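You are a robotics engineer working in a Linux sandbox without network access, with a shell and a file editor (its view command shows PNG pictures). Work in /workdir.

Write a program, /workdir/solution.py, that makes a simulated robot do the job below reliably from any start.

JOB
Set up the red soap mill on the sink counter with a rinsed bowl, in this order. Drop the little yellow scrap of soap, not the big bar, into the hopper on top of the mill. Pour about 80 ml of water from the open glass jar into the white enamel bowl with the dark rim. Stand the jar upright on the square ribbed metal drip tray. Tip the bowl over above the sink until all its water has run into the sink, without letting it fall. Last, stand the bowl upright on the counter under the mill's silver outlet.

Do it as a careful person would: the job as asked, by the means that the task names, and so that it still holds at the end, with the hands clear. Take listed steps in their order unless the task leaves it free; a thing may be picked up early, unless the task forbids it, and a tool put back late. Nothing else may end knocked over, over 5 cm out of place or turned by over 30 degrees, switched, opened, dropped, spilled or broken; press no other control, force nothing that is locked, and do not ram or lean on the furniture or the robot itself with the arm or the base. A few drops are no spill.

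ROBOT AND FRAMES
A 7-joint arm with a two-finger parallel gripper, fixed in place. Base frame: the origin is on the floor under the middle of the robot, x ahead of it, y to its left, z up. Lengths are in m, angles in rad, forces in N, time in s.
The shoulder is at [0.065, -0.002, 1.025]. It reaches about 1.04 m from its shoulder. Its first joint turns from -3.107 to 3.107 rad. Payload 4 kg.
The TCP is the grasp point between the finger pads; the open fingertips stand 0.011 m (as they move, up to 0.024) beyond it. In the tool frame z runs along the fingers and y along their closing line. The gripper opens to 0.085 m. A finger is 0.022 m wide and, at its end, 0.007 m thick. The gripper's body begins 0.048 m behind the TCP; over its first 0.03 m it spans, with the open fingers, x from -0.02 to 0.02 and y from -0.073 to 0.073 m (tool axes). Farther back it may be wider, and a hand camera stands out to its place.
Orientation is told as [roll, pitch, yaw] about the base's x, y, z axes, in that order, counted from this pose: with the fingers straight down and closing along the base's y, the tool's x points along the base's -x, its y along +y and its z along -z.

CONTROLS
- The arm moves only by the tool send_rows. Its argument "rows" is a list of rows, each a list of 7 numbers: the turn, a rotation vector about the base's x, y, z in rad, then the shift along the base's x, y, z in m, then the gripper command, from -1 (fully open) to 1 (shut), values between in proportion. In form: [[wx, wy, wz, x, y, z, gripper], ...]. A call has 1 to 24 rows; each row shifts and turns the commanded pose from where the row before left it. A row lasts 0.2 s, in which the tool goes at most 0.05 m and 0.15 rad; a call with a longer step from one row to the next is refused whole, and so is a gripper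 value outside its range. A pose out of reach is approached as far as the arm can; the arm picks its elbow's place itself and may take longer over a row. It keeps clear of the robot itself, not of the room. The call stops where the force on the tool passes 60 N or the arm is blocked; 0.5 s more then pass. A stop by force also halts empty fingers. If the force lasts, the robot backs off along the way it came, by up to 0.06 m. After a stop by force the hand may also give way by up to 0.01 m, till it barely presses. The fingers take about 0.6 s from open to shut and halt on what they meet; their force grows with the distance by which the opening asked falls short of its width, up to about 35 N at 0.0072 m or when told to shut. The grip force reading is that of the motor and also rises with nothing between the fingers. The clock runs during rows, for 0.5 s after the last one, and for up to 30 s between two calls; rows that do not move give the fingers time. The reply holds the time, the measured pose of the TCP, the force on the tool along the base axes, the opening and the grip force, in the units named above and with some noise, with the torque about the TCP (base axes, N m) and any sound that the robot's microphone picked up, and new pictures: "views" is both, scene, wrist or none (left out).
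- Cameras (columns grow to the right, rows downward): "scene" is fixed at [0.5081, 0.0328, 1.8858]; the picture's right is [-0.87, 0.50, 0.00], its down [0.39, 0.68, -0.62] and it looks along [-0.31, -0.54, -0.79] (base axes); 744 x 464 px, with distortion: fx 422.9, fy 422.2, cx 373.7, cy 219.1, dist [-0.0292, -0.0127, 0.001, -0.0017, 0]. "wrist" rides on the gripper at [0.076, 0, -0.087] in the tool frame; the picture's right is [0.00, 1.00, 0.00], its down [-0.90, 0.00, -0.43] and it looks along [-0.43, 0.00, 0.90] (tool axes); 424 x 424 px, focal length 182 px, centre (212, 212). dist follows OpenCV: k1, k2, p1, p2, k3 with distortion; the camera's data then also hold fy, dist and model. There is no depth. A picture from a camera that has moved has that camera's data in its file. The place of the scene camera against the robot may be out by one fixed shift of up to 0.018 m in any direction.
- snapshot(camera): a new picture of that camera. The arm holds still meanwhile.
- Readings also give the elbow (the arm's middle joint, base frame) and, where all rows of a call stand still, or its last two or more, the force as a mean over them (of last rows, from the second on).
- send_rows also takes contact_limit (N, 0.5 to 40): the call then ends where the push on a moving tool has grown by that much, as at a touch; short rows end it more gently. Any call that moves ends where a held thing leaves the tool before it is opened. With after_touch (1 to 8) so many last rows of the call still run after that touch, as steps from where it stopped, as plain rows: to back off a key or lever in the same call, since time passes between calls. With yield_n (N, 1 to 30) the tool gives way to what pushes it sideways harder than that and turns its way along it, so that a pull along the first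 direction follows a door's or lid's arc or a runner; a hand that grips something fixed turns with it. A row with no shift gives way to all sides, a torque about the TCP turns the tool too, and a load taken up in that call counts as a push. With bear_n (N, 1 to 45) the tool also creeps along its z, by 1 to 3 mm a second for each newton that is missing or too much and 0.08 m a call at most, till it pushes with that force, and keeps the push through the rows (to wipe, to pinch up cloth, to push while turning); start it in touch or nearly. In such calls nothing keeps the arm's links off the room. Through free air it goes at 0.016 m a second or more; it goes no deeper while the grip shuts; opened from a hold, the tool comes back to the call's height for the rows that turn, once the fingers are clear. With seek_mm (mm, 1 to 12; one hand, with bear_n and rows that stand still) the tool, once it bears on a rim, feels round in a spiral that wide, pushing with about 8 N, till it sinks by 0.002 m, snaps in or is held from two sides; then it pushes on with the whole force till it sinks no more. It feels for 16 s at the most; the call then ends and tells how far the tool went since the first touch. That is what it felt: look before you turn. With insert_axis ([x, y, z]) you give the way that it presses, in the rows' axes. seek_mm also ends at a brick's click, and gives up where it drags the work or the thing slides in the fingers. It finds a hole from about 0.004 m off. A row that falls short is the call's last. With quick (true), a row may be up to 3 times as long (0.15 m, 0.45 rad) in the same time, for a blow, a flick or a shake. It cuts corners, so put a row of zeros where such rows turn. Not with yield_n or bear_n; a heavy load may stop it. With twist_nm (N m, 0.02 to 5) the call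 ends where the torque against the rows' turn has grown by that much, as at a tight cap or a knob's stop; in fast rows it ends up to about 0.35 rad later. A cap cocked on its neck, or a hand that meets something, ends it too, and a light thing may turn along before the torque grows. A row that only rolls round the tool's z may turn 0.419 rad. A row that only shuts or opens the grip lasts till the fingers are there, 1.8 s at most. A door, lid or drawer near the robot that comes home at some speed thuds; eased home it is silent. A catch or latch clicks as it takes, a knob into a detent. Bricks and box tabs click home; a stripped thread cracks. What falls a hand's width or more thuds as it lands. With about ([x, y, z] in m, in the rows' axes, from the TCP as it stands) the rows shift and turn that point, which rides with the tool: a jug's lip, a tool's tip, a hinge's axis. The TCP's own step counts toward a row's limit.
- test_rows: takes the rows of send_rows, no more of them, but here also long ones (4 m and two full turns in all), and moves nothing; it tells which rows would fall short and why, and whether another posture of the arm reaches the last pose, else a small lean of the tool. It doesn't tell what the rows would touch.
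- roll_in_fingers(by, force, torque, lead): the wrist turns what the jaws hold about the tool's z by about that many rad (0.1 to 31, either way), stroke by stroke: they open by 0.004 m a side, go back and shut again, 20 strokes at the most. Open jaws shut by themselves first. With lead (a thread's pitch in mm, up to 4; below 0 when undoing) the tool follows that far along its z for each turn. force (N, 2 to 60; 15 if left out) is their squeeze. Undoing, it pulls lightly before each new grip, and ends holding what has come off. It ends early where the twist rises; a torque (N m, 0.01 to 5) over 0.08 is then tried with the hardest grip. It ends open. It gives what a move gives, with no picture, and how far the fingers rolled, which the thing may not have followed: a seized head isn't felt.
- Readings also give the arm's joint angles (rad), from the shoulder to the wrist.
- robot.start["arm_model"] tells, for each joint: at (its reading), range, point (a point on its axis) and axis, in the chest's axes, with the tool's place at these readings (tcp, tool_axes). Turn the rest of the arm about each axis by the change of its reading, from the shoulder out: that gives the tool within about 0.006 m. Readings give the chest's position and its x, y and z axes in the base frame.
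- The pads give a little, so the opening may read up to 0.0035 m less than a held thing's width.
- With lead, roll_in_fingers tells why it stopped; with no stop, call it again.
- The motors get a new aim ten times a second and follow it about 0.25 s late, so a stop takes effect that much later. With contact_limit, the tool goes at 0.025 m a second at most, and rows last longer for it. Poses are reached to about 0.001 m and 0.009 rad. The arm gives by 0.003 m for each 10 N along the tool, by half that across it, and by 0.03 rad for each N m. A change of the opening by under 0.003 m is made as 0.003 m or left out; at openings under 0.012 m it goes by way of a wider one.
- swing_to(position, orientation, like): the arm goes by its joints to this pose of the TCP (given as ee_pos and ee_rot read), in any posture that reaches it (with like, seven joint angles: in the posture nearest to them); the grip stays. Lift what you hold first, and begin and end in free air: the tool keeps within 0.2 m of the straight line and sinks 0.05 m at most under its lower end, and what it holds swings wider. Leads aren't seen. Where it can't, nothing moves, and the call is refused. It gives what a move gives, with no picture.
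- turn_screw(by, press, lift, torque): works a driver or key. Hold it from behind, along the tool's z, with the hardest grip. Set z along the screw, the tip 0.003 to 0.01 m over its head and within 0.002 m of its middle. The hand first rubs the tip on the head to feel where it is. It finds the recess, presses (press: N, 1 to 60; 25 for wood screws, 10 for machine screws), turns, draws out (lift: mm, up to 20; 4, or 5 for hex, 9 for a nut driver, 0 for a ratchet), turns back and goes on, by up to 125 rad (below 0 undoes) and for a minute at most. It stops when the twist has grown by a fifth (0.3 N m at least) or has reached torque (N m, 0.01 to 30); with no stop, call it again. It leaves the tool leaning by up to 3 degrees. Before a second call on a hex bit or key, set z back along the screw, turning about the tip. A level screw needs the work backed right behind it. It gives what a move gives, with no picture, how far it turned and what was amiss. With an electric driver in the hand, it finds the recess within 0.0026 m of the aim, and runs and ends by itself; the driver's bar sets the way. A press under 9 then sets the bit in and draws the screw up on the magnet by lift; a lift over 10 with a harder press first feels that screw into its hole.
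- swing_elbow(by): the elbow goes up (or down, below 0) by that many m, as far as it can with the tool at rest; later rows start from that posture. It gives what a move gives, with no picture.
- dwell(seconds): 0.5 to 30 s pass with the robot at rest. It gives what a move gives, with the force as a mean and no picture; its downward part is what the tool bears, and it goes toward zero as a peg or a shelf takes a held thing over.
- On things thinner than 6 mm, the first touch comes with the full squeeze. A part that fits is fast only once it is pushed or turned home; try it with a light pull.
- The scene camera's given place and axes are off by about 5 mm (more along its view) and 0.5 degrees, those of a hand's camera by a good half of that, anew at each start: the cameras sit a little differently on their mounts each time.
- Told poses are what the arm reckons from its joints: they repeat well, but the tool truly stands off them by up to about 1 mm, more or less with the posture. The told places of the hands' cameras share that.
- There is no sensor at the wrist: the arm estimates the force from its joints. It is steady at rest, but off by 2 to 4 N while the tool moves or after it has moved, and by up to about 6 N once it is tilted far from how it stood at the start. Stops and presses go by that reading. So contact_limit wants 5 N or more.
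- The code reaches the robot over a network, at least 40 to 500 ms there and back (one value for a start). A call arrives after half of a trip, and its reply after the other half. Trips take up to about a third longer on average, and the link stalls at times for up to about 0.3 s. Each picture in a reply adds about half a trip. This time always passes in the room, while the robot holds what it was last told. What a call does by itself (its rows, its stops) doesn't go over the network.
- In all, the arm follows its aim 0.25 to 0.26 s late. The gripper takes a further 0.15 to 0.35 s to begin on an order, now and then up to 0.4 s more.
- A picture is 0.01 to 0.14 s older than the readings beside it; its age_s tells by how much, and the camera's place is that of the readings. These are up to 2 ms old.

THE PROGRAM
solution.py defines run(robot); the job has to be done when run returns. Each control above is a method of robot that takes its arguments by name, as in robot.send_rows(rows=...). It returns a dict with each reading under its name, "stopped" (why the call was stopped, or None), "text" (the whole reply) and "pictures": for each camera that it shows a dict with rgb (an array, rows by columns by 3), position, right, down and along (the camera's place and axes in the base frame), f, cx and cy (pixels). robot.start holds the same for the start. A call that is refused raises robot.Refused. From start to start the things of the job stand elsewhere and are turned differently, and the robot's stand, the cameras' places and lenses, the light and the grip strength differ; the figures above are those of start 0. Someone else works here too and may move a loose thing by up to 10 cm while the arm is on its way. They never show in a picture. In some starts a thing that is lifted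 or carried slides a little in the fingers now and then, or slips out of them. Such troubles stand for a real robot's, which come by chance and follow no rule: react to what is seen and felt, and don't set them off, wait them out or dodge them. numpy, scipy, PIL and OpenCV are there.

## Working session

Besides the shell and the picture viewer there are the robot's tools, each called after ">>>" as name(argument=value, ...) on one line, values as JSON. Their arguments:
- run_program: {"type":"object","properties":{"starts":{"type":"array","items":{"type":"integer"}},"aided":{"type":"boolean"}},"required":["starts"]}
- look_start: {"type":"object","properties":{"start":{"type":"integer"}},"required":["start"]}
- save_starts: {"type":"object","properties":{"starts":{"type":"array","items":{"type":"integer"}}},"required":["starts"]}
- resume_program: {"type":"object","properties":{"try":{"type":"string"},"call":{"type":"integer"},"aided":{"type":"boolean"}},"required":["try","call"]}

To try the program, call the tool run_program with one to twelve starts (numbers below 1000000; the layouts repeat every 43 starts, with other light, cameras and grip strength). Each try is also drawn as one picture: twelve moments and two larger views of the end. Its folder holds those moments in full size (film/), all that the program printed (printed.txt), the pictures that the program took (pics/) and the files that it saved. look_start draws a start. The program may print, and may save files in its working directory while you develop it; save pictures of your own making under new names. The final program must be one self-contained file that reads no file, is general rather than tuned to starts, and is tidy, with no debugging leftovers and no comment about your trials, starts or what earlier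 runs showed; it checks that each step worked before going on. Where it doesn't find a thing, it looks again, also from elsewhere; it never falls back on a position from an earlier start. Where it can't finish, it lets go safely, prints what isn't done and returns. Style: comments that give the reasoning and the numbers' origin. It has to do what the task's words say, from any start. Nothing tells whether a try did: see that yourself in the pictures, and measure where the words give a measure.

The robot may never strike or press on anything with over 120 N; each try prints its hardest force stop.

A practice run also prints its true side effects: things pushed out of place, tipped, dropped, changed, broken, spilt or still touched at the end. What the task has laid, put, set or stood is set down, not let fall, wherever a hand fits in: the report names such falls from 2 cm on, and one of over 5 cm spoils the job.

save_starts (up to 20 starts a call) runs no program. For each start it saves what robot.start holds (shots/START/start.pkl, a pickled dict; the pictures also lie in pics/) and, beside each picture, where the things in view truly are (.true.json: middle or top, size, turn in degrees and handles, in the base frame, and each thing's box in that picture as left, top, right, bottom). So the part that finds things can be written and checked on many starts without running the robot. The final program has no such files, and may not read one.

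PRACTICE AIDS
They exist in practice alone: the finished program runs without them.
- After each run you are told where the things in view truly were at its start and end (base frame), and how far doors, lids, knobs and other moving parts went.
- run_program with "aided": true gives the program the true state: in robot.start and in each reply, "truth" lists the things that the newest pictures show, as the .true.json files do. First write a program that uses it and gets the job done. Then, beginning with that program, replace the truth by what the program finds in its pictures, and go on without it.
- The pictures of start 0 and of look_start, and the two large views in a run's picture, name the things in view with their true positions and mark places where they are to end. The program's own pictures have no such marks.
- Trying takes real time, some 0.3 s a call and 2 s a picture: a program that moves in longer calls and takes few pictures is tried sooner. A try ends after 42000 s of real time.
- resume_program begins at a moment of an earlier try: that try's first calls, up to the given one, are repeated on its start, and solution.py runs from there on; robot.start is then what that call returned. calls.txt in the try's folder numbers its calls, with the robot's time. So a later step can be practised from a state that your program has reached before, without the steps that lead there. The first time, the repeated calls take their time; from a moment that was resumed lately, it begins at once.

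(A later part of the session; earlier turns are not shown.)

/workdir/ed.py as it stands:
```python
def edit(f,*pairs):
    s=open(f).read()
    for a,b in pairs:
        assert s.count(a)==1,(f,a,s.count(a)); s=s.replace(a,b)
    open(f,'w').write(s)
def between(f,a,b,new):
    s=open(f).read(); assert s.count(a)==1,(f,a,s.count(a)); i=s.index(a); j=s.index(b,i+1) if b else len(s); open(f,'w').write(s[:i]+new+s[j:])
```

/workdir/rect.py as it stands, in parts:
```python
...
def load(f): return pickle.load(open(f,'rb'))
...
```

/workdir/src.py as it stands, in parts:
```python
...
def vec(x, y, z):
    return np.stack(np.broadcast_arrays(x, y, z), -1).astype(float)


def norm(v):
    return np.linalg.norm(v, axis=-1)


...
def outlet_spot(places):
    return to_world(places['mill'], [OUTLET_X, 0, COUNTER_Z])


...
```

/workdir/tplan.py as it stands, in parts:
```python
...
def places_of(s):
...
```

>>> run_program(starts=[139,140,141,142,143,145,146,147,152,158,167,148])

```text
start 139: the program ran to its end; ended at 229 s after 116 calls; force stops 0; side effects: none; picture: runs/028_start139/film.png
truly, at the start (base frame, m): soap end middle [0.697, -0.167, 0.916], turned -153.0 degrees; soap mill hopper top [0.728, -0.049, 1.086], turned -45.0 degrees; glass jar middle [0.641, 0.059, 0.996], turned -108.0 degrees; enamel bowl middle [0.489, 0.25, 0.94], turned -69.0 degrees; drip tray top [0.763, 0.241, 0.911], turned -135.0 degrees; sink bowl middle [0.337, 0.577, 0.752], turned -45.0 degrees; mill catch spot top [0.666, 0.013, 0.91], turned -135.0 degrees; soap mill crank middle [0.74, -0.061, 1.045], turned to -0.0 degrees (shut 0.0, open 360.0); soap mill pusher middle [0.806, 0.071, 0.951], turned -45.0 degrees; ribbed drip tray middle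 [0.763, 0.241, 0.916], turned -135.0 degrees; iron water filter tap middle [0.793, 0.311, 1.229], turned to 0.0 degrees (shut 0.0, open 90.0)
truly, at the end (base frame, m): soap mill hopper top [0.728, -0.049, 1.086], turned -45.0 degrees; glass jar middle [0.762, 0.24, 1.0], turned -62.0 degrees; enamel bowl middle [0.666, 0.012, 0.94], turned -75.0 degrees; drip tray top [0.763, 0.241, 0.911], turned -135.0 degrees; sink bowl middle [0.337, 0.577, 0.752], turned -45.0 degrees; mill catch spot top [0.666, 0.013, 0.91], turned -135.0 degrees; soap mill crank middle [0.74, -0.061, 1.045], turned to -0.0 degrees (shut 0.0, open 360.0); soap mill pusher middle [0.806, 0.071, 0.951], turned -45.0 degrees; ribbed drip tray middle [0.763, 0.241, 0.916], turned -135.0 degrees; top wash counter drawer middle [0.803, 0.013, 0.787], slid to 0.0 (shut 0.0, open 0.475); iron water filter tap middle [0.793, 0.311, 1.229], turned to 0.0 degrees (shut 0.0, open 90.0); conditioner dispenser plunger middle [0.951, 0.159, 1.178], slid to -0.0 (shut 0.0, open 0.022); laundry soap bar middle [0.791, 0.453, 0.927], turned -45.0 degrees; second wash counter drawer middle [0.803, 0.013, 0.641], slid to 0.0 (shut 0.0, open 0.475)
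truly, parts that move: soap mill crank turns from 0 (shut) to 360 (open) degrees: -0 at the start, -0 to -0 on the way, -0 at the end; iron water filter tap turns from 0 (shut) to 90 (open) degrees: 0 at the start, 0 to 0 on the way, 0 at the end; conditioner dispenser plunger slides from 0 (shut) to 22 (open) mm: -0 at the start, -0 to -0 on the way, -0 at the end; top wash counter drawer slides from 0 (shut) to 475 (open) mm: 0 at the start, 0 to 0 on the way, 0 at the end; detergent dispenser plunger slides from 0 (shut) to 22 (open) mm: -0 at the start, -0 to -0 on the way, -0 at the end; second wash counter drawer slides from 0 (shut) to 475 (open) mm: 0 at the start, 0 to 0 on the way, 0 at the end; tap spout turns from 0 (shut) to 60 (open) degrees: 0 at the start, 0 to 0 on the way, 0 at the end; tap lever turns from 0 (shut) to 40 (open) degrees: -0 at the start, -0 to -0 on the way, -0 at the end
Poured about 86 ml.
All steps are done.

start 140: the program ran to its end; ended at 222 s after 122 calls; force stops 0; side effects: none; picture: runs/028_start140/film.png
truly, at the start (base frame, m): soap end middle [0.106, -0.512, 0.916], turned 130.0 degrees; soap mill hopper top [0.021, -0.728, 1.086], turned -135.0 degrees; glass jar middle [0.187, -0.687, 0.996], turned 99.0 degrees; enamel bowl middle [0.303, -0.515, 0.94], turned 110.0 degrees; drip tray top [0.371, -0.704, 0.911], turned 135.0 degrees; sink bowl middle [0.648, -0.337, 0.752], turned -135.0 degrees; mill catch spot top [0.083, -0.666, 0.91], turned 135.0 degrees; sponge middle [0.763, 0.084, 0.926]; sponge middle [0.835, 0.156, 0.926]
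truly, at the end (base frame, m): soap mill hopper top [0.021, -0.728, 1.086], turned -135.0 degrees; glass jar middle [0.373, -0.708, 1.0], turned 144.0 degrees; enamel bowl middle [0.084, -0.666, 0.94], turned 54.0 degrees; sink bowl middle [0.648, -0.337, 0.752], turned -135.0 degrees; mill catch spot top [0.083, -0.666, 0.91], turned 135.0 degrees; soap mill crank middle [0.009, -0.74, 1.045], turned to 0.0 degrees (shut 0.0, open 360.0); soap mill pusher middle [0.141, -0.806, 0.951], turned -135.0 degrees; ribbed drip tray middle [0.371, -0.704, 0.916], turned 135.0 degrees; top wash counter drawer middle [0.083, -0.803, 0.787], slid to 0.0 (shut 0.0, open 0.475); iron water filter tap middle [0.381, -0.793, 1.229], turned to 0.0 degrees (shut 0.0, open 90.0); conditioner dispenser plunger middle [0.23, -0.951, 1.178], slid to -0.0 (shut 0.0, open 0.022); dosing cup middle [-0.095, -0.916, 0.948], turned -135.0 degrees; second wash counter drawer middle [0.083, -0.803, 0.641], slid to 0.0 (shut 0.0, open 0.475); laundry soap bar middle [0.583, -0.732, 0.927], turned -135.0 degrees
truly, parts that move: tap spout turns from 0 (shut) to 60 (open) degrees: 0 at the start, 0 to 0 on the way, 0 at the end; tap lever turns from 0 (shut) to 40 (open) degrees: -0 at the start, -0 to -0 on the way, -0 at the end; iron water filter tap turns from 0 (shut) to 90 (open) degrees: 0 at the start, 0 to 0 on the way, 0 at the end; soap mill crank turns from 0 (shut) to 360 (open) degrees: -0 at the start, -0 to -0 on the way, 0 at the end; conditioner dispenser plunger slides from 0 (shut) to 22 (open) mm: -0 at the start, -0 to -0 on the way, -0 at the end; top wash counter drawer slides from 0 (shut) to 475 (open) mm: 0 at the start, 0 to 0 on the way, 0 at the end; detergent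 dispenser plunger slides from 0 (shut) to 22 (open) mm: -0 at the start, -0 to -0 on the way, -0 at the end; second wash counter drawer slides from 0 (shut) to 475 (open) mm: 0 at the start, 0 to 0 on the way, 0 at the end
Poured about 76 ml.
All steps are done.

start 141: the program ran to its end; ended at 253 s after 118 calls; force stops 0; side effects: none; picture: runs/028_start141/film.png
truly, at the start (base frame, m): soap end middle [0.065, -0.638, 0.916], turned 13.0 degrees; soap mill hopper top [0.021, -0.728, 1.086], turned -135.0 degrees; glass jar middle [0.165, -0.593, 0.996], turned 42.0 degrees; enamel bowl middle [0.226, -0.477, 0.94], turned -118.0 degrees; drip tray top [0.335, -0.74, 0.911], turned 135.0 degrees; sink bowl middle [0.648, -0.337, 0.752], turned -135.0 degrees; mill catch spot top [0.083, -0.666, 0.91], turned 135.0 degrees; sponge middle [0.763, 0.084, 0.926]; sponge middle [0.835, 0.156, 0.926]; kettle switch middle [0.931, -0.064, 0.948], turned to 0.0 degrees (shut 0.0, open 14.0)
truly, at the end (base frame, m): soap mill hopper top [0.021, -0.728, 1.086], turned -135.0 degrees; glass jar middle [0.333, -0.737, 1.0], turned 43.0 degrees; enamel bowl middle [0.084, -0.666, 0.94], turned -173.0 degrees; drip tray top [0.335, -0.74, 0.911], turned 135.0 degrees; sink bowl middle [0.648, -0.337, 0.752], turned -135.0 degrees; mill catch spot top [0.083, -0.666, 0.91], turned 135.0 degrees; soap mill crank middle [0.009, -0.74, 1.045], turned to -0.0 degrees (shut 0.0, open 360.0); soap mill pusher middle [0.141, -0.806, 0.951], turned -135.0 degrees; ribbed drip tray middle [0.335, -0.74, 0.916], turned 135.0 degrees; top wash counter drawer middle [0.083, -0.803, 0.787], slid to 0.0 (shut 0.0, open 0.475); iron water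 filter tap middle [0.381, -0.793, 1.229], turned to 0.0 degrees (shut 0.0, open 90.0); conditioner dispenser plunger middle [0.23, -0.951, 1.178], slid to -0.0 (shut 0.0, open 0.022); laundry soap bar middle [0.547, -0.768, 0.927], turned -135.0 degrees; second wash counter drawer middle [0.083, -0.803, 0.641], slid to 0.0 (shut 0.0, open 0.475); dosing cup middle [-0.132, -0.952, 0.948], turned -135.0 degrees
truly, parts that move: kettle switch turns from 0 (shut) to 14 (open) degrees: 0 at the start, 0 to 0 on the way, 0 at the end; tap spout turns from 0 (shut) to 60 (open) degrees: 0 at the start, 0 to 0 on the way, 0 at the end; tap lever turns from 0 (shut) to 40 (open) degrees: -0 at the start, -0 to -0 on the way, -0 at the end; iron water filter tap turns from 0 (shut) to 90 (open) degrees: 0 at the start, 0 to 0 on the way, 0 at the end; soap mill crank turns from 0 (shut) to 360 (open) degrees: -0 at the start, -0 to -0 on the way, -0 at the end; conditioner dispenser plunger slides from 0 (shut) to 22 (open) mm: -0 at the start, -0 to -0 on the way, -0 at the end; top wash counter drawer slides from 0 (shut) to 475 (open) mm: 0 at the start, 0 to 0 on the way, 0 at the end; detergent dispenser plunger slides from 0 (shut) to 22 (open) mm: -0 at the start, -0 to -0 on the way, -0 at the end
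Poured about 83 ml.
All steps are done.

start 142: the program ran to its end; ended at 232 s after 129 calls; force stops 0; side effects: none; picture: runs/028_start142/film.png
truly, at the start (base frame, m): soap end middle [0.139, -0.536, 0.916], turned -85.0 degrees; soap mill hopper top [0.021, -0.658, 1.086], turned -135.0 degrees; glass jar middle [0.295, -0.467, 0.996], turned -10.0 degrees; enamel bowl middle [0.178, -0.378, 0.94], turned 21.0 degrees; drip tray top [0.333, -0.671, 0.911], turned 135.0 degrees; sink bowl middle [0.648, -0.266, 0.752], turned -135.0 degrees; mill catch spot top [0.083, -0.595, 0.91], turned 135.0 degrees
truly, at the end (base frame, m): soap end middle [0.017, -0.658, 1.092], turned -131.0 degrees; soap mill hopper top [0.021, -0.658, 1.086], turned -135.0 degrees; glass jar middle [0.334, -0.673, 1.0], turned 34.0 degrees; enamel bowl middle [0.083, -0.596, 0.94], turned 6.0 degrees; drip tray top [0.333, -0.671, 0.911], turned 135.0 degrees; sink bowl middle [0.648, -0.266, 0.752], turned -135.0 degrees; mill catch spot top [0.083, -0.595, 0.91], turned 135.0 degrees; soap mill crank middle [0.009, -0.67, 1.045], turned to -0.0 degrees (shut 0.0, open 360.0); soap mill pusher middle [0.141, -0.735, 0.951], turned -135.0 degrees; ribbed drip tray middle [0.333, -0.671, 0.916], turned 135.0 degrees; top wash counter drawer middle [0.083, -0.732, 0.787], slid to 0.0 (shut 0.0, open 0.475); iron water filter tap middle [0.381, -0.722, 1.229], turned to 0.0 degrees (shut 0.0, open 90.0); conditioner dispenser plunger middle [0.23, -0.88, 1.178], slid to -0.0 (shut 0.0, open 0.022); laundry soap bar middle [0.545, -0.699, 0.927], turned -135.0 degrees; second wash counter drawer middle [0.083, -0.732, 0.641], slid to 0.0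 (shut 0.0, open 0.475); dosing cup middle [-0.134, -0.883, 0.948], turned -135.0 degrees
truly, parts that move: iron water filter tap turns from 0 (shut) to 90 (open) degrees: 0 at the start, 0 to 0 on the way, 0 at the end; soap mill crank turns from 0 (shut) to 360 (open) degrees: -0 at the start, -0 to -0 on the way, -0 at the end; conditioner dispenser plunger slides from 0 (shut) to 22 (open) mm: -0 at the start, -0 to -0 on the way, -0 at the end; top wash counter drawer slides from 0 (shut) to 475 (open) mm: 0 at the start, 0 to 0 on the way, 0 at the end; second wash counter drawer slides from 0 (shut) to 475 (open) mm: 0 at the start, 0 to 0 on the way, 0 at the end; tap spout turns from 0 (shut) to 60 (open) degrees: 0 at the start, 0 to 0 on the way, 0 at the end; tap lever turns from 0 (shut) to 40 (open) degrees: -0 at the start, -0 to -0 on the way, -0 at the end; detergent dispenser plunger slides from 0 (shut) to 22 (open) mm: -0 at the start, -0 to -0 on the way, -0 at the end
Poured about 79 ml.
All steps are done.

start 143: the program ran to its end; ended at 215 s after 122 calls; force stops 0; side effects: none; picture: runs/028_start143/film.png
truly, at the start (base frame, m): soap end middle [0.469, -0.681, 0.916], turned -79.0 degrees; soap mill hopper top [0.53, -0.55, 1.086], turned -90.0 degrees; glass jar middle [0.588, -0.357, 0.996], turned -177.0 degrees; enamel bowl middle [0.444, -0.277, 0.94], turned 71.0 degrees; drip tray top [0.76, -0.37, 0.911], turned -180.0 degrees; sink bowl middle [0.696, 0.17, 0.752], turned -90.0 degrees; mill catch spot top [0.53, -0.462, 0.91], turned -180.0 degrees
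truly, at the end (base frame, m): soap mill hopper top [0.53, -0.55, 1.086], turned -90.0 degrees; glass jar middle [0.759, -0.37, 1.0], turned -118.0 degrees; enamel bowl middle [0.529, -0.463, 0.94], turned 39.0 degrees; drip tray top [0.76, -0.37, 0.911], turned -180.0 degrees; sink bowl middle [0.696, 0.17, 0.752], turned -90.0 degrees; mill catch spot top [0.53, -0.462, 0.91], turned -180.0 degrees; soap mill crank middle [0.53, -0.567, 1.045], turned to -0.0 degrees (shut 0.0, open 360.0); soap mill pusher middle [0.67, -0.52, 0.951], turned -90.0 degrees; ribbed drip tray middle [0.76, -0.37, 0.916], turned -180.0 degrees; top wash counter drawer middle [0.627, -0.559, 0.787], slid to 0.0 (shut 0.0, open 0.475); iron water filter tap middle [0.83, -0.341, 1.229], turned to 0.0 degrees (shut 0.0, open 90.0); conditioner dispenser plunger middle [0.835, -0.56, 1.178], slid to -0.0 (shut 0.0, open 0.022); laundry soap bar middle [0.93, -0.24, 0.927], turned -90.0 degrees; second wash counter drawer middle [0.627, -0.559, 0.641], slid to 0.0 (shut 0.0, open 0.475)
truly, parts that move: soap mill crank turns from 0 (shut) to 360 (open) degrees: -0 at the start, -0 to -0 on the way, -0 at the end; iron water filter tap turns from 0 (shut) to 90 (open) degrees: 0 at the start, 0 to 0 on the way, 0 at the end; conditioner dispenser plunger slides from 0 (shut) to 22 (open) mm: -0 at the start, -0 to -0 on the way, -0 at the end; top wash counter drawer slides from 0 (shut) to 475 (open) mm: 0 at the start, 0 to 0 on the way, 0 at the end; detergent dispenser plunger slides from 0 (shut) to 22 (open) mm: -0 at the start, -0 to -0 on the way, -0 at the end; second wash counter drawer slides from 0 (shut) to 475 (open) mm: 0 at the start, 0 to 0 on the way, 0 at the end;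 tap spout turns from 0 (shut) to 60 (open) degrees: 0 at the start, 0 to 0 on the way, 0 at the end; tap lever turns from 0 (shut) to 40 (open) degrees: -0 at the start, -0 to -0 on the way, -0 at the end
Poured about 79 ml.
All steps are done.

start 145: the program ran to its end; ended at 300 s after 155 calls; force stops 0; side effects: none; picture: runs/028_start145/film.png
truly, at the start (base frame, m): soap end middle [0.406, -0.335, 0.916], turned 116.0 degrees; soap mill hopper top [0.48, -0.5, 1.086], turned -90.0 degrees; glass jar middle [0.38, -0.48, 0.996], turned -7.0 degrees; enamel bowl middle [0.469, -0.207, 0.94], turned -103.0 degrees; drip tray top [0.671, -0.26, 0.911], turned -180.0 degrees; sink bowl middle [0.646, 0.22, 0.752], turned -90.0 degrees; mill catch spot top [0.48, -0.412, 0.91], turned -180.0 degrees; ribbed drip tray middle [0.671, -0.26, 0.916], turned -180.0 degrees; laundry soap bar middle [0.841, -0.13, 0.927], turned -90.0 degrees; tap lever middle [0.88, 0.16, 0.982], turned to -0.0 degrees (shut 0.0, open 40.0); tap spout middle [0.802, 0.22, 1.182], turned to 0.0 degrees (shut 0.0, open 60.0)
truly, at the end (base frame, m): soap mill hopper top [0.48, -0.5, 1.086], turned -90.0 degrees; glass jar middle [0.671, -0.258, 1.0], turned -6.0 degrees; enamel bowl middle [0.48, -0.414, 0.94], turned -152.0 degrees; drip tray top [0.671, -0.26, 0.911], turned -180.0 degrees; sink bowl middle [0.646, 0.22, 0.752], turned -90.0 degrees; mill catch spot top [0.48, -0.412, 0.91], turned -180.0 degrees; soap mill crank middle [0.48, -0.517, 1.045], turned to -0.0 degrees (shut 0.0, open 360.0); soap mill pusher middle [0.62, -0.47, 0.951], turned -90.0 degrees; ribbed drip tray middle [0.671, -0.26, 0.916], turned -180.0 degrees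; top wash counter drawer middle [0.577, -0.509, 0.787], slid to 0.0 (shut 0.0, open 0.475); iron water filter tap middle [0.78, -0.291, 1.229], turned to 0.0 degrees (shut 0.0, open 90.0); conditioner dispenser plunger middle [0.785, -0.51, 1.178], slid to -0.0 (shut 0.0, open 0.022); laundry soap bar middle [0.841, -0.13, 0.927], turned -90.0 degrees; dosing cup middle [0.491, -0.74, 0.948], turned -90.0 degrees; second wash counter drawer middle [0.577, -0.509, 0.641], slid to 0.0 (shut 0.0, open 0.475)
truly, parts that move: tap lever turns from 0 (shut) to 40 (open) degrees: -0 at the start, -0 to -0 on the way, -0 at the end; tap spout turns from 0 (shut) to 60 (open) degrees: 0 at the start, 0 to 0 on the way, 0 at the end; iron water filter tap turns from 0 (shut) to 90 (open) degrees: 0 at the start, 0 to 0 on the way, 0 at the end; soap mill crank turns from 0 (shut) to 360 (open) degrees: -0 at the start, -0 to -0 on the way, -0 at the end; conditioner dispenser plunger slides from 0 (shut) to 22 (open) mm: -0 at the start, -0 to -0 on the way, -0 at the end; top wash counter drawer slides from 0 (shut) to 475 (open) mm: 0 at the start, 0 to 0 on the way, 0 at the end; detergent dispenser plunger slides from 0 (shut) to 22 (open) mm: -0 at the start, -0 to -0 on the way, -0 at the end; second wash counter drawer slides from 0 (shut) to 475 (open) mm: 0 at the start, 0 to 0 on the way, 0 at the end
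Poured about 83 ml.
All steps are done.

start 146: the program ran to its end; ended at 232 s after 127 calls; force stops 0; side effects: none; picture: runs/028_start146/film.png
truly, at the start (base frame, m): soap end middle [0.685, -0.216, 0.916], turned -141.0 degrees; soap mill hopper top [0.728, -0.12, 1.086], turned -45.0 degrees; glass jar middle [0.651, -0.04, 0.996], turned -22.0 degrees; enamel bowl middle [0.535, 0.201, 0.94], turned -31.0 degrees; drip tray top [0.742, 0.233, 0.911], turned -135.0 degrees; sink bowl middle [0.337, 0.507, 0.752], turned -45.0 degrees; mill catch spot top [0.666, -0.058, 0.91], turned -135.0 degrees; soap mill crank middle [0.74, -0.132, 1.045], turned to -0.0 degrees (shut 0.0, open 360.0)
truly, at the end (base frame, m): soap end middle [0.729, -0.116, 1.091], turned -36.0 degrees; soap mill hopper top [0.728, -0.12, 1.086], turned -45.0 degrees; glass jar middle [0.742, 0.234, 1.0], turned -8.0 degrees; enamel bowl middle [0.665, -0.056, 0.94], turned -36.0 degrees; sink bowl middle [0.337, 0.507, 0.752], turned -45.0 degrees; mill catch spot top [0.666, -0.058, 0.91], turned -135.0 degrees; soap mill crank middle [0.74, -0.132, 1.045], turned to 0.0 degrees (shut 0.0, open 360.0); soap mill pusher middle [0.806, 0.0, 0.951], turned -45.0 degrees; ribbed drip tray middle [0.742, 0.233, 0.916], turned -135.0 degrees; top wash counter drawer middle [0.803, -0.058, 0.787], slid to 0.0 (shut 0.0, open 0.475); iron water filter tap middle [0.793, 0.24, 1.229], turned to 0.0 degrees (shut 0.0, open 90.0); conditioner dispenser plunger middle [0.951, 0.088, 1.178], slid to -0.0 (shut 0.0, open 0.022); dosing cup middle [0.955, -0.233, 0.948], turned -45.0 degrees
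truly, parts that move: soap mill crank turns from 0 (shut) to 360 (open) degrees: -0 at the start, -0 to -0 on the way, 0 at the end; iron water filter tap turns from 0 (shut) to 90 (open) degrees: 0 at the start, 0 to 0 on the way, 0 at the end; conditioner dispenser plunger slides from 0 (shut) to 22 (open) mm: -0 at the start, -0 to -0 on the way, -0 at the end; top wash counter drawer slides from 0 (shut) to 475 (open) mm: 0 at the start, 0 to 0 on the way, 0 at the end; detergent dispenser plunger slides from 0 (shut) to 22 (open) mm: -0 at the start, -0 to -0 on the way, -0 at the end; second wash counter drawer slides from 0 (shut) to 475 (open) mm: 0 at the start, 0 to 0 on the way, 0 at the end; tap spout turns from 0 (shut) to 60 (open) degrees: 0 at the start, 0 to 0 on the way, 0 at the end; tap lever turns from 0 (shut) to 40 (open) degrees: -0 at the start, -0 to -0 on the way, -0 at the end
Poured about 75 ml.
All steps are done.

start 147: the program ran to its end; ended at 261 s after 122 calls; force stops 0; side effects: none; picture: runs/028_start147/film.png
truly, at the start (base frame, m): soap end middle [0.694, -0.045, 0.916], turned -43.0 degrees; soap mill hopper top [0.764, 0.057, 1.086], turned -45.0 degrees; glass jar middle [0.646, 0.029, 0.996], turned -41.0 degrees; enamel bowl middle [0.568, 0.377, 0.94], turned -38.0 degrees; drip tray top [0.794, 0.351, 0.911], turned -135.0 degrees; sink bowl middle [0.372, 0.683, 0.752], turned -45.0 degrees; mill catch spot top [0.701, 0.119, 0.91], turned -135.0 degrees; soap mill crank middle [0.776, 0.045, 1.045], turned to -0.0 degrees (shut 0.0, open 360.0)
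truly, at the end (base frame, m): soap end middle [0.765, 0.066, 1.091], turned -45.0 degrees; soap mill hopper top [0.764, 0.057, 1.086], turned -45.0 degrees; glass jar middle [0.793, 0.351, 1.0], turned -40.0 degrees; enamel bowl middle [0.701, 0.12, 0.94], turned -89.0 degrees; drip tray top [0.794, 0.351, 0.911], turned -135.0 degrees; sink bowl middle [0.372, 0.683, 0.752], turned -45.0 degrees; mill catch spot top [0.701, 0.119, 0.91], turned -135.0 degrees; soap mill crank middle [0.776, 0.045, 1.045], turned to 0.0 degrees (shut 0.0, open 360.0); soap mill pusher middle [0.841, 0.177, 0.951], turned -45.0 degrees; ribbed drip tray middle [0.794, 0.351, 0.916], turned -135.0 degrees; top wash counter drawer middle [0.838, 0.119, 0.787], slid to 0.0 (shut 0.0, open 0.475); iron water filter tap middle [0.828, 0.417, 1.229], turned to 0.0 degrees (shut 0.0, open 90.0); conditioner dispenser plunger middle [0.986, 0.265, 1.178], slid to -0.0 (shut 0.0, open 0.022); laundry soap bar middle [0.822, 0.564, 0.927], turned -45.0 degrees
truly, parts that move: soap mill crank turns from 0 (shut) to 360 (open) degrees: -0 at the start, -0 to -0 on the way, 0 at the end; iron water filter tap turns from 0 (shut) to 90 (open) degrees: 0 at the start, 0 to 0 on the way, 0 at the end; conditioner dispenser plunger slides from 0 (shut) to 22 (open) mm: -0 at the start, -0 to -0 on the way, -0 at the end; top wash counter drawer slides from 0 (shut) to 475 (open) mm: 0 at the start, 0 to 0 on the way, 0 at the end; detergent dispenser plunger slides from 0 (shut) to 22 (open) mm: -0 at the start, -0 to -0 on the way, -0 at the end; second wash counter drawer slides from 0 (shut) to 475 (open) mm: 0 at the start, 0 to 0 on the way, 0 at the end; tap spout turns from 0 (shut) to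 60 (open) degrees: 0 at the start, 0 to 0 on the way, 0 at the end; tap lever turns from 0 (shut) to 40 (open) degrees: -0 at the start, -0 to -0 on the way, -0 at the end
Poured about 74 ml.
All steps are done.

start 152: the program ran to its end; ended at 607 s after 261 calls; force stops 0; side effects: none; picture: runs/028_start152/film.png
truly, at the start (base frame, m): soap end middle [0.403, 0.404, 0.916], turned -23.0 degrees; soap mill hopper top [0.516, 0.163, 1.086], turned -45.0 degrees; glass jar middle [0.622, 0.17, 0.996], turned -157.0 degrees; enamel bowl middle [0.264, 0.288, 0.94], turned -16.0 degrees; drip tray top [0.555, 0.449, 0.911], turned -135.0 degrees; sink bowl middle [0.125, 0.789, 0.752], turned -45.0 degrees; mill catch spot top [0.454, 0.225, 0.91], turned -135.0 degrees; soap mill crank middle [0.528, 0.151, 1.045], turned to -0.0 degrees (shut 0.0, open 360.0); dosing cup middle [0.767, -0.018, 0.948], turned -45.0 degrees; dryer tank middle [0.893, -0.231, 1.067], turned -45.0 degrees
truly, at the end (base frame, m): glass jar middle [0.553, 0.451, 1.0], turned 68.0 degrees; enamel bowl middle [0.455, 0.224, 0.94], turned -139.0 degrees; drip tray top [0.555, 0.449, 0.911], turned -135.0 degrees; sink bowl middle [0.125, 0.789, 0.752], turned -45.0 degrees; mill catch spot top [0.454, 0.225, 0.91], turned -135.0 degrees; soap mill crank middle [0.528, 0.151, 1.045], turned to 0.0 degrees (shut 0.0, open 360.0); soap mill pusher middle [0.594, 0.283, 0.951], turned -45.0 degrees; ribbed drip tray middle [0.555, 0.449, 0.916], turned -135.0 degrees; iron water filter tap middle [0.58, 0.523, 1.229], turned to 0.0 degrees (shut 0.0, open 90.0); conditioner dispenser plunger middle [0.739, 0.371, 1.178], slid to -0.0 (shut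 0.0, open 0.022); laundry soap bar middle [0.583, 0.661, 0.927], turned -45.0 degrees
truly, parts that move: soap mill crank turns from 0 (shut) to 360 (open) degrees: -0 at the start, -0 to -0 on the way, 0 at the end; conditioner dispenser plunger slides from 0 (shut) to 22 (open) mm: -0 at the start, -0 to -0 on the way, -0 at the end; top wash counter drawer slides from 0 (shut) to 475 (open) mm: 0 at the start, 0 to 0 on the way, 0 at the end; detergent dispenser plunger slides from 0 (shut) to 22 (open) mm: -0 at the start, -0 to -0 on the way, -0 at the end; iron water filter tap turns from 0 (shut) to 90 (open) degrees: 0 at the start, 0 to 0 on the way, 0 at the end; tap spout turns from 0 (shut) to 60 (open) degrees: 0 at the start, 0 to 0 on the way, 0 at the end; tap lever turns from 0 (shut) to 40 (open) degrees: -0 at the start, -0 to -0 on the way, -0 at the end; kettle switch turns from 0 (shut) to 14 (open) degrees: 0 at the start, 0 to 0 on the way, 0 at the end
80 ml into the bowl: there is no clear way for the arm
Poured about 80 ml.
the bowl emptied over the sink: there is no clear way for the arm
All steps are done.

start 158: the program ran to its end; ended at 235 s after 118 calls; force stops 0; side effects: none; picture: runs/028_start158/film.png
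truly, at the start (base frame, m): soap end middle [0.43, 0.144, 0.916], turned -155.0 degrees; glass jar middle [0.596, -0.004, 0.996], turned 38.0 degrees; enamel bowl middle [0.495, 0.286, 0.94], turned 144.0 degrees; drip tray top [0.69, 0.385, 0.911], turned -135.0 degrees; sink bowl middle [0.266, 0.719, 0.752], turned -45.0 degrees; mill catch spot top [0.595, 0.154, 0.91], turned -135.0 degrees; soap mill crank middle [0.67, 0.08, 1.045], turned to -0.0 degrees (shut 0.0, open 360.0)
truly, at the end (base frame, m): soap end middle [0.653, 0.087, 1.091], turned 139.0 degrees; glass jar middle [0.689, 0.38, 1.0], turned 23.0 degrees; enamel bowl middle [0.595, 0.153, 0.94], turned 152.0 degrees; drip tray top [0.69, 0.385, 0.911], turned -135.0 degrees; sink bowl middle [0.266, 0.719, 0.752], turned -45.0 degrees; mill catch spot top [0.595, 0.154, 0.91], turned -135.0 degrees; soap mill crank middle [0.67, 0.08, 1.045], turned to -0.0 degrees (shut 0.0, open 360.0); soap mill pusher middle [0.735, 0.212, 0.951], turned -45.0 degrees; ribbed drip tray middle [0.69, 0.385, 0.916], turned -135.0 degrees; top wash counter drawer middle [0.732, 0.154, 0.787], slid to 0.0 (shut 0.0, open 0.475); iron water filter tap middle [0.722, 0.452, 1.229], turned to 0.0 degrees (shut 0.0, open 90.0); conditioner dispenser plunger middle [0.88, 0.301, 1.178], slid to -0.0 (shut 0.0, open 0.022); laundry soap bar middle [0.718, 0.597, 0.927], turned -45.0 degrees; second wash counter drawer middle [0.732, 0.154, 0.641], slid to 0.0 (shut 0.0, open 0.475)
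truly, parts that move: soap mill crank turns from 0 (shut) to 360 (open) degrees: -0 at the start, -0 to -0 on the way, -0 at the end; iron water filter tap turns from 0 (shut) to 90 (open) degrees: 0 at the start, 0 to 0 on the way, 0 at the end; conditioner dispenser plunger slides from 0 (shut) to 22 (open) mm: -0 at the start, -0 to -0 on the way, -0 at the end; top wash counter drawer slides from 0 (shut) to 475 (open) mm: 0 at the start, 0 to 0 on the way, 0 at the end; second wash counter drawer slides from 0 (shut) to 475 (open) mm: 0 at the start, 0 to 0 on the way, 0 at the end; tap spout turns from 0 (shut) to 60 (open) degrees: 0 at the start, 0 to 0 on the way, 0 at the end; tap lever turns from 0 (shut) to 40 (open) degrees: -0 at the start, -0 to -0 on the way, -0 at the end; kettle switch turns from 0 (shut) to 14 (open) degrees: 0 at the start, 0 to 0 on the way, 0 at the end
Poured about 77 ml.
All steps are done.

start 167: the program ran to its end; ended at 274 s after 149 calls; force stops 0; side effects: none; picture: runs/028_start167/film.png
truly, at the start (base frame, m): soap end middle [0.112, -0.619, 0.916], turned 96.0 degrees; soap mill hopper top [0.057, -0.693, 1.086], turned -135.0 degrees; glass jar middle [0.19, -0.517, 0.996], turned -45.0 degrees; enamel bowl middle [0.301, -0.583, 0.94], turned 41.0 degrees; drip tray top [0.419, -0.716, 0.911], turned 135.0 degrees; sink bowl middle [0.683, -0.302, 0.752], turned -135.0 degrees; mill catch spot top [0.119, -0.631, 0.91], turned 135.0 degrees
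truly, at the end (base frame, m): soap mill hopper top [0.057, -0.693, 1.086], turned -135.0 degrees; glass jar middle [0.417, -0.715, 1.0], turned -150.0 degrees; enamel bowl middle [0.117, -0.631, 0.94], turned -14.0 degrees; sink bowl middle [0.683, -0.302, 0.752], turned -135.0 degrees; mill catch spot top [0.119, -0.631, 0.91], turned 135.0 degrees; soap mill crank middle [0.045, -0.705, 1.045], turned to 0.0 degrees (shut 0.0, open 360.0); soap mill pusher middle [0.177, -0.771, 0.951], turned -135.0 degrees; ribbed drip tray middle [0.419, -0.716, 0.916], turned 135.0 degrees; top wash counter drawer middle [0.119, -0.767, 0.787], slid to 0.0 (shut 0.0, open 0.475); iron water filter tap middle [0.417, -0.757, 1.229], turned to 0.0 degrees (shut 0.0, open 90.0); conditioner dispenser plunger middle [0.265, -0.916, 1.178], slid to -0.0 (shut 0.0, open 0.022); dosing cup middle [-0.047, -0.928, 0.948], turned -135.0 degrees; second wash counter drawer middle [0.119, -0.767, 0.641], slid to 0.0 (shut 0.0, open 0.475)
truly, parts that move: tap spout turns from 0 (shut) to 60 (open) degrees: 0 at the start, 0 to 0 on the way, 0 at the end; iron water filter tap turns from 0 (shut) to 90 (open) degrees: 0 at the start, 0 to 0 on the way, 0 at the end; soap mill crank turns from 0 (shut) to 360 (open) degrees: -0 at the start, -0 to -0 on the way, 0 at the end; conditioner dispenser plunger slides from 0 (shut) to 22 (open) mm: -0 at the start, -0 to -0 on the way, -0 at the end; top wash counter drawer slides from 0 (shut) to 475 (open) mm: 0 at the start, 0 to 0 on the way, 0 at the end; detergent dispenser plunger slides from 0 (shut) to 22 (open) mm: -0 at the start, -0 to -0 on the way, -0 at the end; tap lever turns from 0 (shut) to 40 (open) degrees: -0 at the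 start, -0 to -0 on the way, -0 at the end; second wash counter drawer slides from 0 (shut) to 475 (open) mm: 0 at the start, 0 to 0 on the way, 0 at the end
Poured about 73 ml.
All steps are done.

start 148: the program ran to its end; ended at 257 s after 122 calls; force stops 0; side effects: none; picture: runs/028_start148/film.png
truly, at the start (base frame, m): soap end middle [0.405, -0.421, 0.916], turned -76.0 degrees; soap mill hopper top [0.53, -0.5, 1.086], turned -90.0 degrees; glass jar middle [0.483, -0.24, 0.996], turned -112.0 degrees; enamel bowl middle [0.52, -0.106, 0.94], turned 70.0 degrees; drip tray top [0.705, -0.26, 0.911], turned -180.0 degrees; sink bowl middle [0.696, 0.22, 0.752], turned -90.0 degrees; mill catch spot top [0.53, -0.412, 0.91], turned -180.0 degrees
truly, at the end (base frame, m): soap end middle [0.523, -0.505, 1.091], turned -94.0 degrees; soap mill hopper top [0.53, -0.5, 1.086], turned -90.0 degrees; glass jar middle [0.705, -0.26, 1.0], turned -127.0 degrees; enamel bowl middle [0.53, -0.41, 0.94], turned 19.0 degrees; drip tray top [0.705, -0.26, 0.911], turned 180.0 degrees; sink bowl middle [0.696, 0.22, 0.752], turned -90.0 degrees; mill catch spot top [0.53, -0.412, 0.91], turned -180.0 degrees; soap mill crank middle [0.53, -0.517, 1.045], turned to -0.0 degrees (shut 0.0, open 360.0); ribbed drip tray middle [0.705, -0.26, 0.916], turned 180.0 degrees; soap mill pusher middle [0.67, -0.47, 0.951], turned -90.0 degrees; top wash counter drawer middle [0.627, -0.509, 0.787], slid to 0.0 (shut 0.0, open 0.475); iron water filter tap middle [0.83, -0.291, 1.229], turned to 0.0 degrees (shut 0.0, open 90.0); conditioner dispenser plunger middle [0.835, -0.51, 1.178], slid to -0.0 (shut 0.0, open 0.022); laundry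 soap bar middle [0.875, -0.13, 0.927], turned -90.0 degrees; dosing cup middle [0.525, -0.74, 0.948], turned -90.0 degrees; second wash counter drawer middle [0.627, -0.509, 0.641], slid to 0.0 (shut 0.0, open 0.475)
truly, parts that move: iron water filter tap turns from 0 (shut) to 90 (open) degrees: 0 at the start, 0 to 0 on the way, 0 at the end; soap mill crank turns from 0 (shut) to 360 (open) degrees: -0 at the start, -0 to -0 on the way, -0 at the end; conditioner dispenser plunger slides from 0 (shut) to 22 (open) mm: -0 at the start, -0 to -0 on the way, -0 at the end; top wash counter drawer slides from 0 (shut) to 475 (open) mm: 0 at the start, 0 to 0 on the way, 0 at the end; second wash counter drawer slides from 0 (shut) to 475 (open) mm: 0 at the start, 0 to 0 on the way, 0 at the end; tap spout turns from 0 (shut) to 60 (open) degrees: 0 at the start, 0 to 0 on the way, 0 at the end; tap lever turns from 0 (shut) to 40 (open) degrees: -0 at the start, -0 to -0 on the way, -0 at the end; kettle switch turns from 0 (shut) to 14 (open) degrees: 0 at the start, 0 to 0 on the way, 0 at the end
Poured about 83 ml.
All steps are done.
```

```bash
cd /workdir; md5sum solution.py; for f in mock_?.txt; do echo $f $(wc -l < $f); grep -v "| Poured about 78 ml. / All steps are done.$" $f | cut -c1-200; done; ls runs/028_start152; ls runs/028_start152/pics | head -8; ls runs/028_start152/pics | wc -l; ls runs/028_start152/film; head -12 runs/028_start139/calls.txt | cut -c1-200; cat runs/028_start139/pics/$(ls runs/028_start139/pics | grep json | head -1) | head -c 700
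```

```text
d2dd0e1b87c6f80412cdbd4af198f512  solution.py
mock_a.txt 43
mock_b.txt 43
14 soap calls 19 swing 2 cpu 145 | the soap scrap into the hopper: things stand too close for the hand, and there is no way to make room / the soap scrap into the hopper: things stand too close for th
mock_c.txt 43
 7 soap calls 20 swing 3 cpu 173 | the soap scrap into the hopper: things stand too close for the hand, and there is no way to make room / the soap scrap into the hopper: things stand too close for th
calls.txt
film
film.png
pics
printed.txt
solution.py
000_scene.json
000_scene.png
000_wrist.json
000_wrist.png
005_wrist.json
005_wrist.png
009_wrist.json
009_wrist.png
216
00_0s.png
01_40s.png
02_88s.png
03_123s.png
04_154s.png
05_199s.png
06_286s.png
07_378s.png
08_437s.png
09_501s.png
10_587s.png
11_607s.png
1 10.2 s swing_to
2 10.4 s snapshot
3 19.4 s swing_to
4 19.6 s snapshot
5 19.8 s snapshot
6 23.5 s send_rows
7 27.9 s swing_to
8 31.2 s swing_to
9 31.3 s snapshot
10 31.5 s snapshot
11 33.6 s send_rows
12 33.8 s snapshot
{"position": [0.3404, -0.5561, 1.7234], "right": [0.9577, -0.2878, 0.0], "down": [-0.1949, -0.6485, -0.7358], "along": [0.2118, 0.7047, -0.6772], "f": 569.3, "cx": 373.7, "cy": 219.1, "fy": 568.4, "dist": [-0.0292, -0.0127, 0.001, -0.0017, 0], "model": "radial", "age_s": 0.038}
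```

View /workdir/runs/028_start152/film.png

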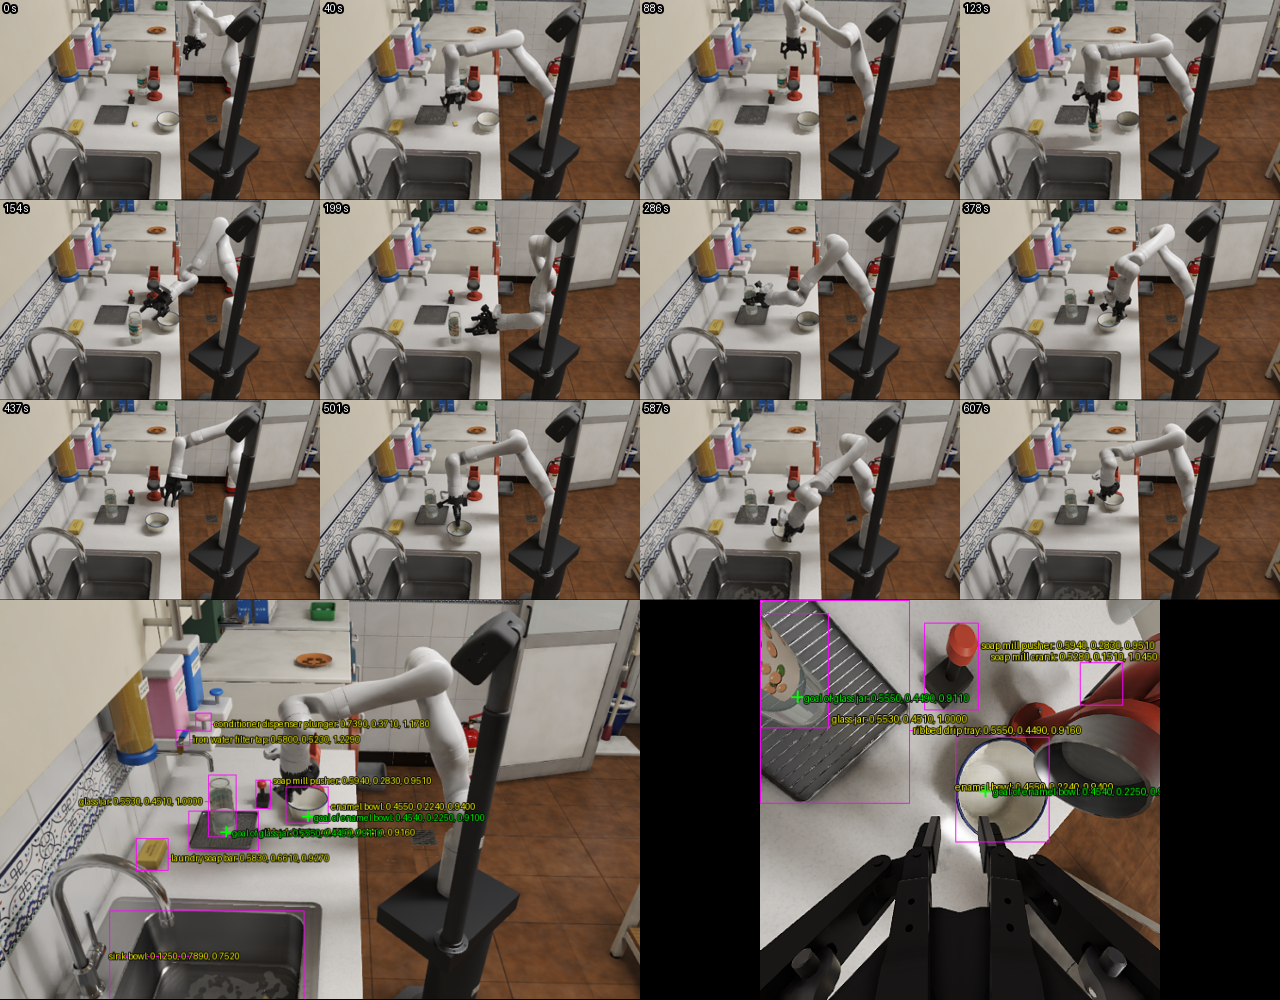

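```bash
cd /workdir; export OMP_NUM_THREADS=1 OPENBLAS_NUM_THREADS=1; cat > fin.py <<'E'
"""close-ups of hopper and bowl from the pictures of runs made with the clean file"""
import sys,glob,json,numpy as np,cv2,src as S,tplan
def crop(f,point,half,size=200):
    c=json.load(open(f)); A=np.array([c['right'],c['down'],c['along']]); l=A@(point-c['position'])
    if l[2]<0.05: return None
    x,y=l[:2]/l[2]*c['f']+[c['cx'],c['cy']]; r=half/l[2]*c['f']
    if not(10<x<414 and 10<y<414): return None
    M=np.array([[size/2/r,0,size/2-x*size/2/r],[0,size/2/r,size/2-y*size/2/r]])
    return cv2.warpAffine(cv2.imread(f[:-4]+'png'),M,(size,size),flags=cv2.INTER_CUBIC),np.array(c['position'])
H,B=[],[]
for run in sorted(glob.glob('runs/'+sys.argv[1]+'*')):
    n=int(run.split('start')[1]); P=tplan.places_of(n%43); hop=S.vec(*P['mill'][:2],1.11); F=sorted(glob.glob(run+'/pics/*_wrist.json'))
    near=[(f,c) for f in F[:len(F)//2] for c in [crop(f,hop,0.045)] if c and S.norm(c[1]-hop)<0.27 and (c[1]-hop)[2]>0.08]
    if near:
        k=int(np.argmin([S.norm(c[1]-hop) for f,c in near])); k0=int(near[k][0].split('/')[-1][:3])
        im=[c for f,c in near if 0<=int(f.split('/')[-1][:3])-k0<=8][-1][0]
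    else: im=np.zeros((200,200,3),np.uint8)
    b=[c for f in F[-3:] for c in [crop(f,S.outlet_spot(P)+0.03*S.UP,0.085)] if c]; b=b[-1][0] if b else np.zeros((200,200,3),np.uint8)
    for i,L in((im,H),(b,B)): cv2.putText(i,str(n),(3,16),0,0.55,(0,255,0),2); L.append(i)
def rows(L): L=L+[0*L[0]]*(-len(L)%6); return np.vstack([np.hstack(L[i:i+6]) for i in range(0,len(L),6)])
cv2.imwrite('v/a.png',np.vstack([rows(H),rows(B)]))
E
python3 fin.py 028
```

```text
(no output)
```

View /workdir/v/a.png

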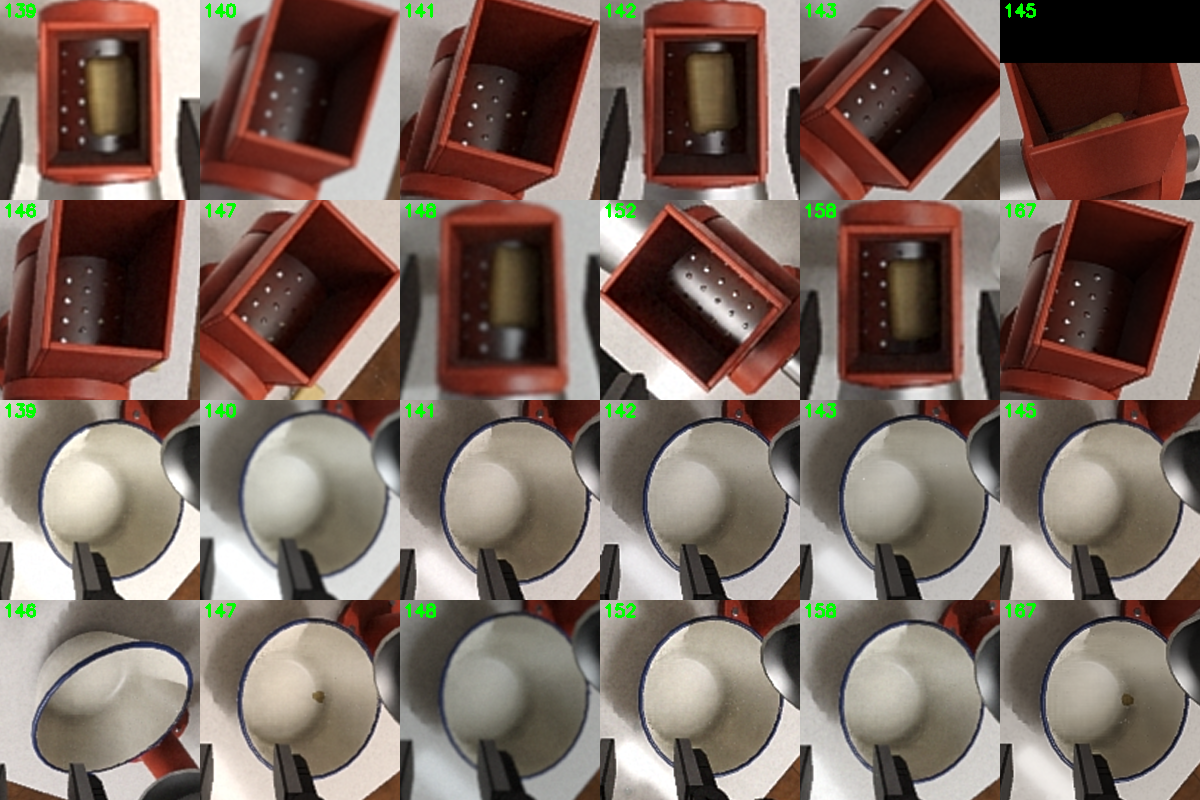

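```bash
cd /workdir; export OMP_NUM_THREADS=1 OPENBLAS_NUM_THREADS=1; python3 - <<'E'
from ed import between
between('fin.py',"    near=[(f,c)","    b=[c for","""    # the check after the drop: a lone wrist snapshot after three or more moves by rows, with the hopper close before the camera
    calls=[l.split()[-1] for l in open(run+'/calls.txt')]; im=np.zeros((200,200,3),np.uint8)
    for f in F:
        c=crop(f,hop,0.045); j=json.load(open(f))
        if c and S.norm(c[1]-hop)<0.27 and (c[1]-hop)[2]>0.08 and abs(np.dot(j['right'],hop-c[1]))<0.012 and np.dot(j['down'],hop-c[1])>-0.02:
            if not im.any() or int(f.split('/')[-1][:3])-k<=12: im=c[0]; k=int(f.split('/')[-1][:3]); cv2.putText(im,'pic %d'%k,(120,16),0,0.5,(0,255,255),1)
""")
E
python3 fin.py 028; python3 -c "
import cv2; cv2.imwrite('v/a.png',cv2.imread('v/a.png')[:400])"
```

```text
(no output)
```

View /workdir/v/a.png

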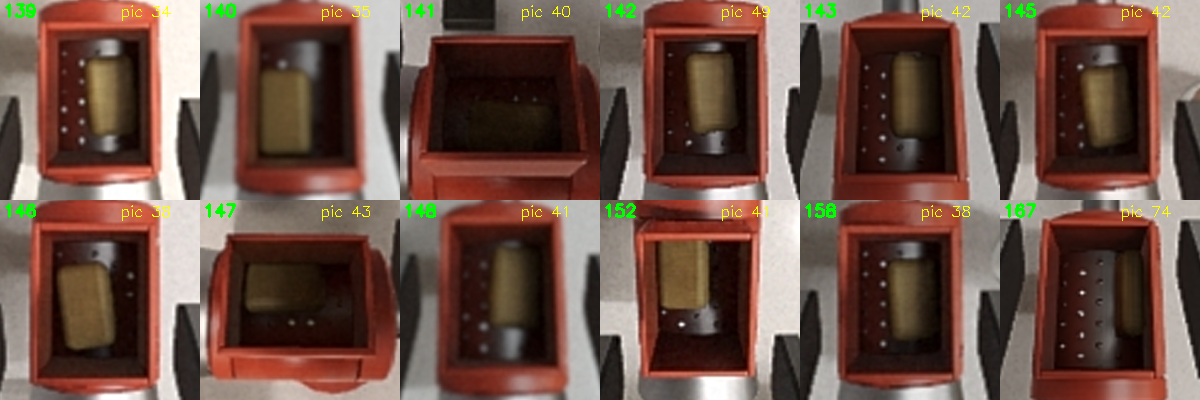

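```bash
cd /workdir; export OMP_NUM_THREADS=1 OPENBLAS_NUM_THREADS=1; python3 - <<'E'
import glob,json,cv2,numpy as np
R=[]
for n in (147,167):
    F=sorted(glob.glob(f'runs/028_start{n}/pics/*_wrist.json')); up=[json.load(open(f))['along'][2] for f in F]; k=len(F)-12+int(np.argmax(up[-12:]))
    R.append(np.hstack([cv2.resize(cv2.imread(F[i][:-4]+'png')[120:380,60:364],None,fx=1.3,fy=1.3) for i in (k-1,k,k+1)]))
    print(n,[l.strip() for l in open(f'runs/028_start{n}/calls.txt')][-24:-8])
cv2.imwrite('v/a.png',np.vstack(R))
E
```

```text
147 ['99 211.0 s send_rows', '100 214.1 s send_rows', '101 214.4 s snapshot', '102 215.1 s snapshot', '103 215.6 s snapshot', '104 221.5 s send_rows', '105 226.2 s send_rows', '106 230.0 s dwell', '107 230.3 s snapshot', '108 236.3 s send_rows', '109 238.6 s send_rows', '110 238.9 s snapshot', '111 243.8 s send_rows', '112 248.0 s send_rows', '113 249.3 s send_rows', '114 249.6 s snapshot']
167 ['126 229.9 s send_rows', '127 230.0 s snapshot', '128 230.4 s snapshot', '129 230.6 s snapshot', '130 231.8 s send_rows', '131 237.2 s send_rows', '132 241.7 s send_rows', '133 245.3 s dwell', '134 245.5 s snapshot', '135 251.2 s send_rows', '136 253.3 s send_rows', '137 253.4 s snapshot', '138 258.0 s send_rows', '139 262.2 s send_rows', '140 263.3 s send_rows', '141 263.5 s snapshot']
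```

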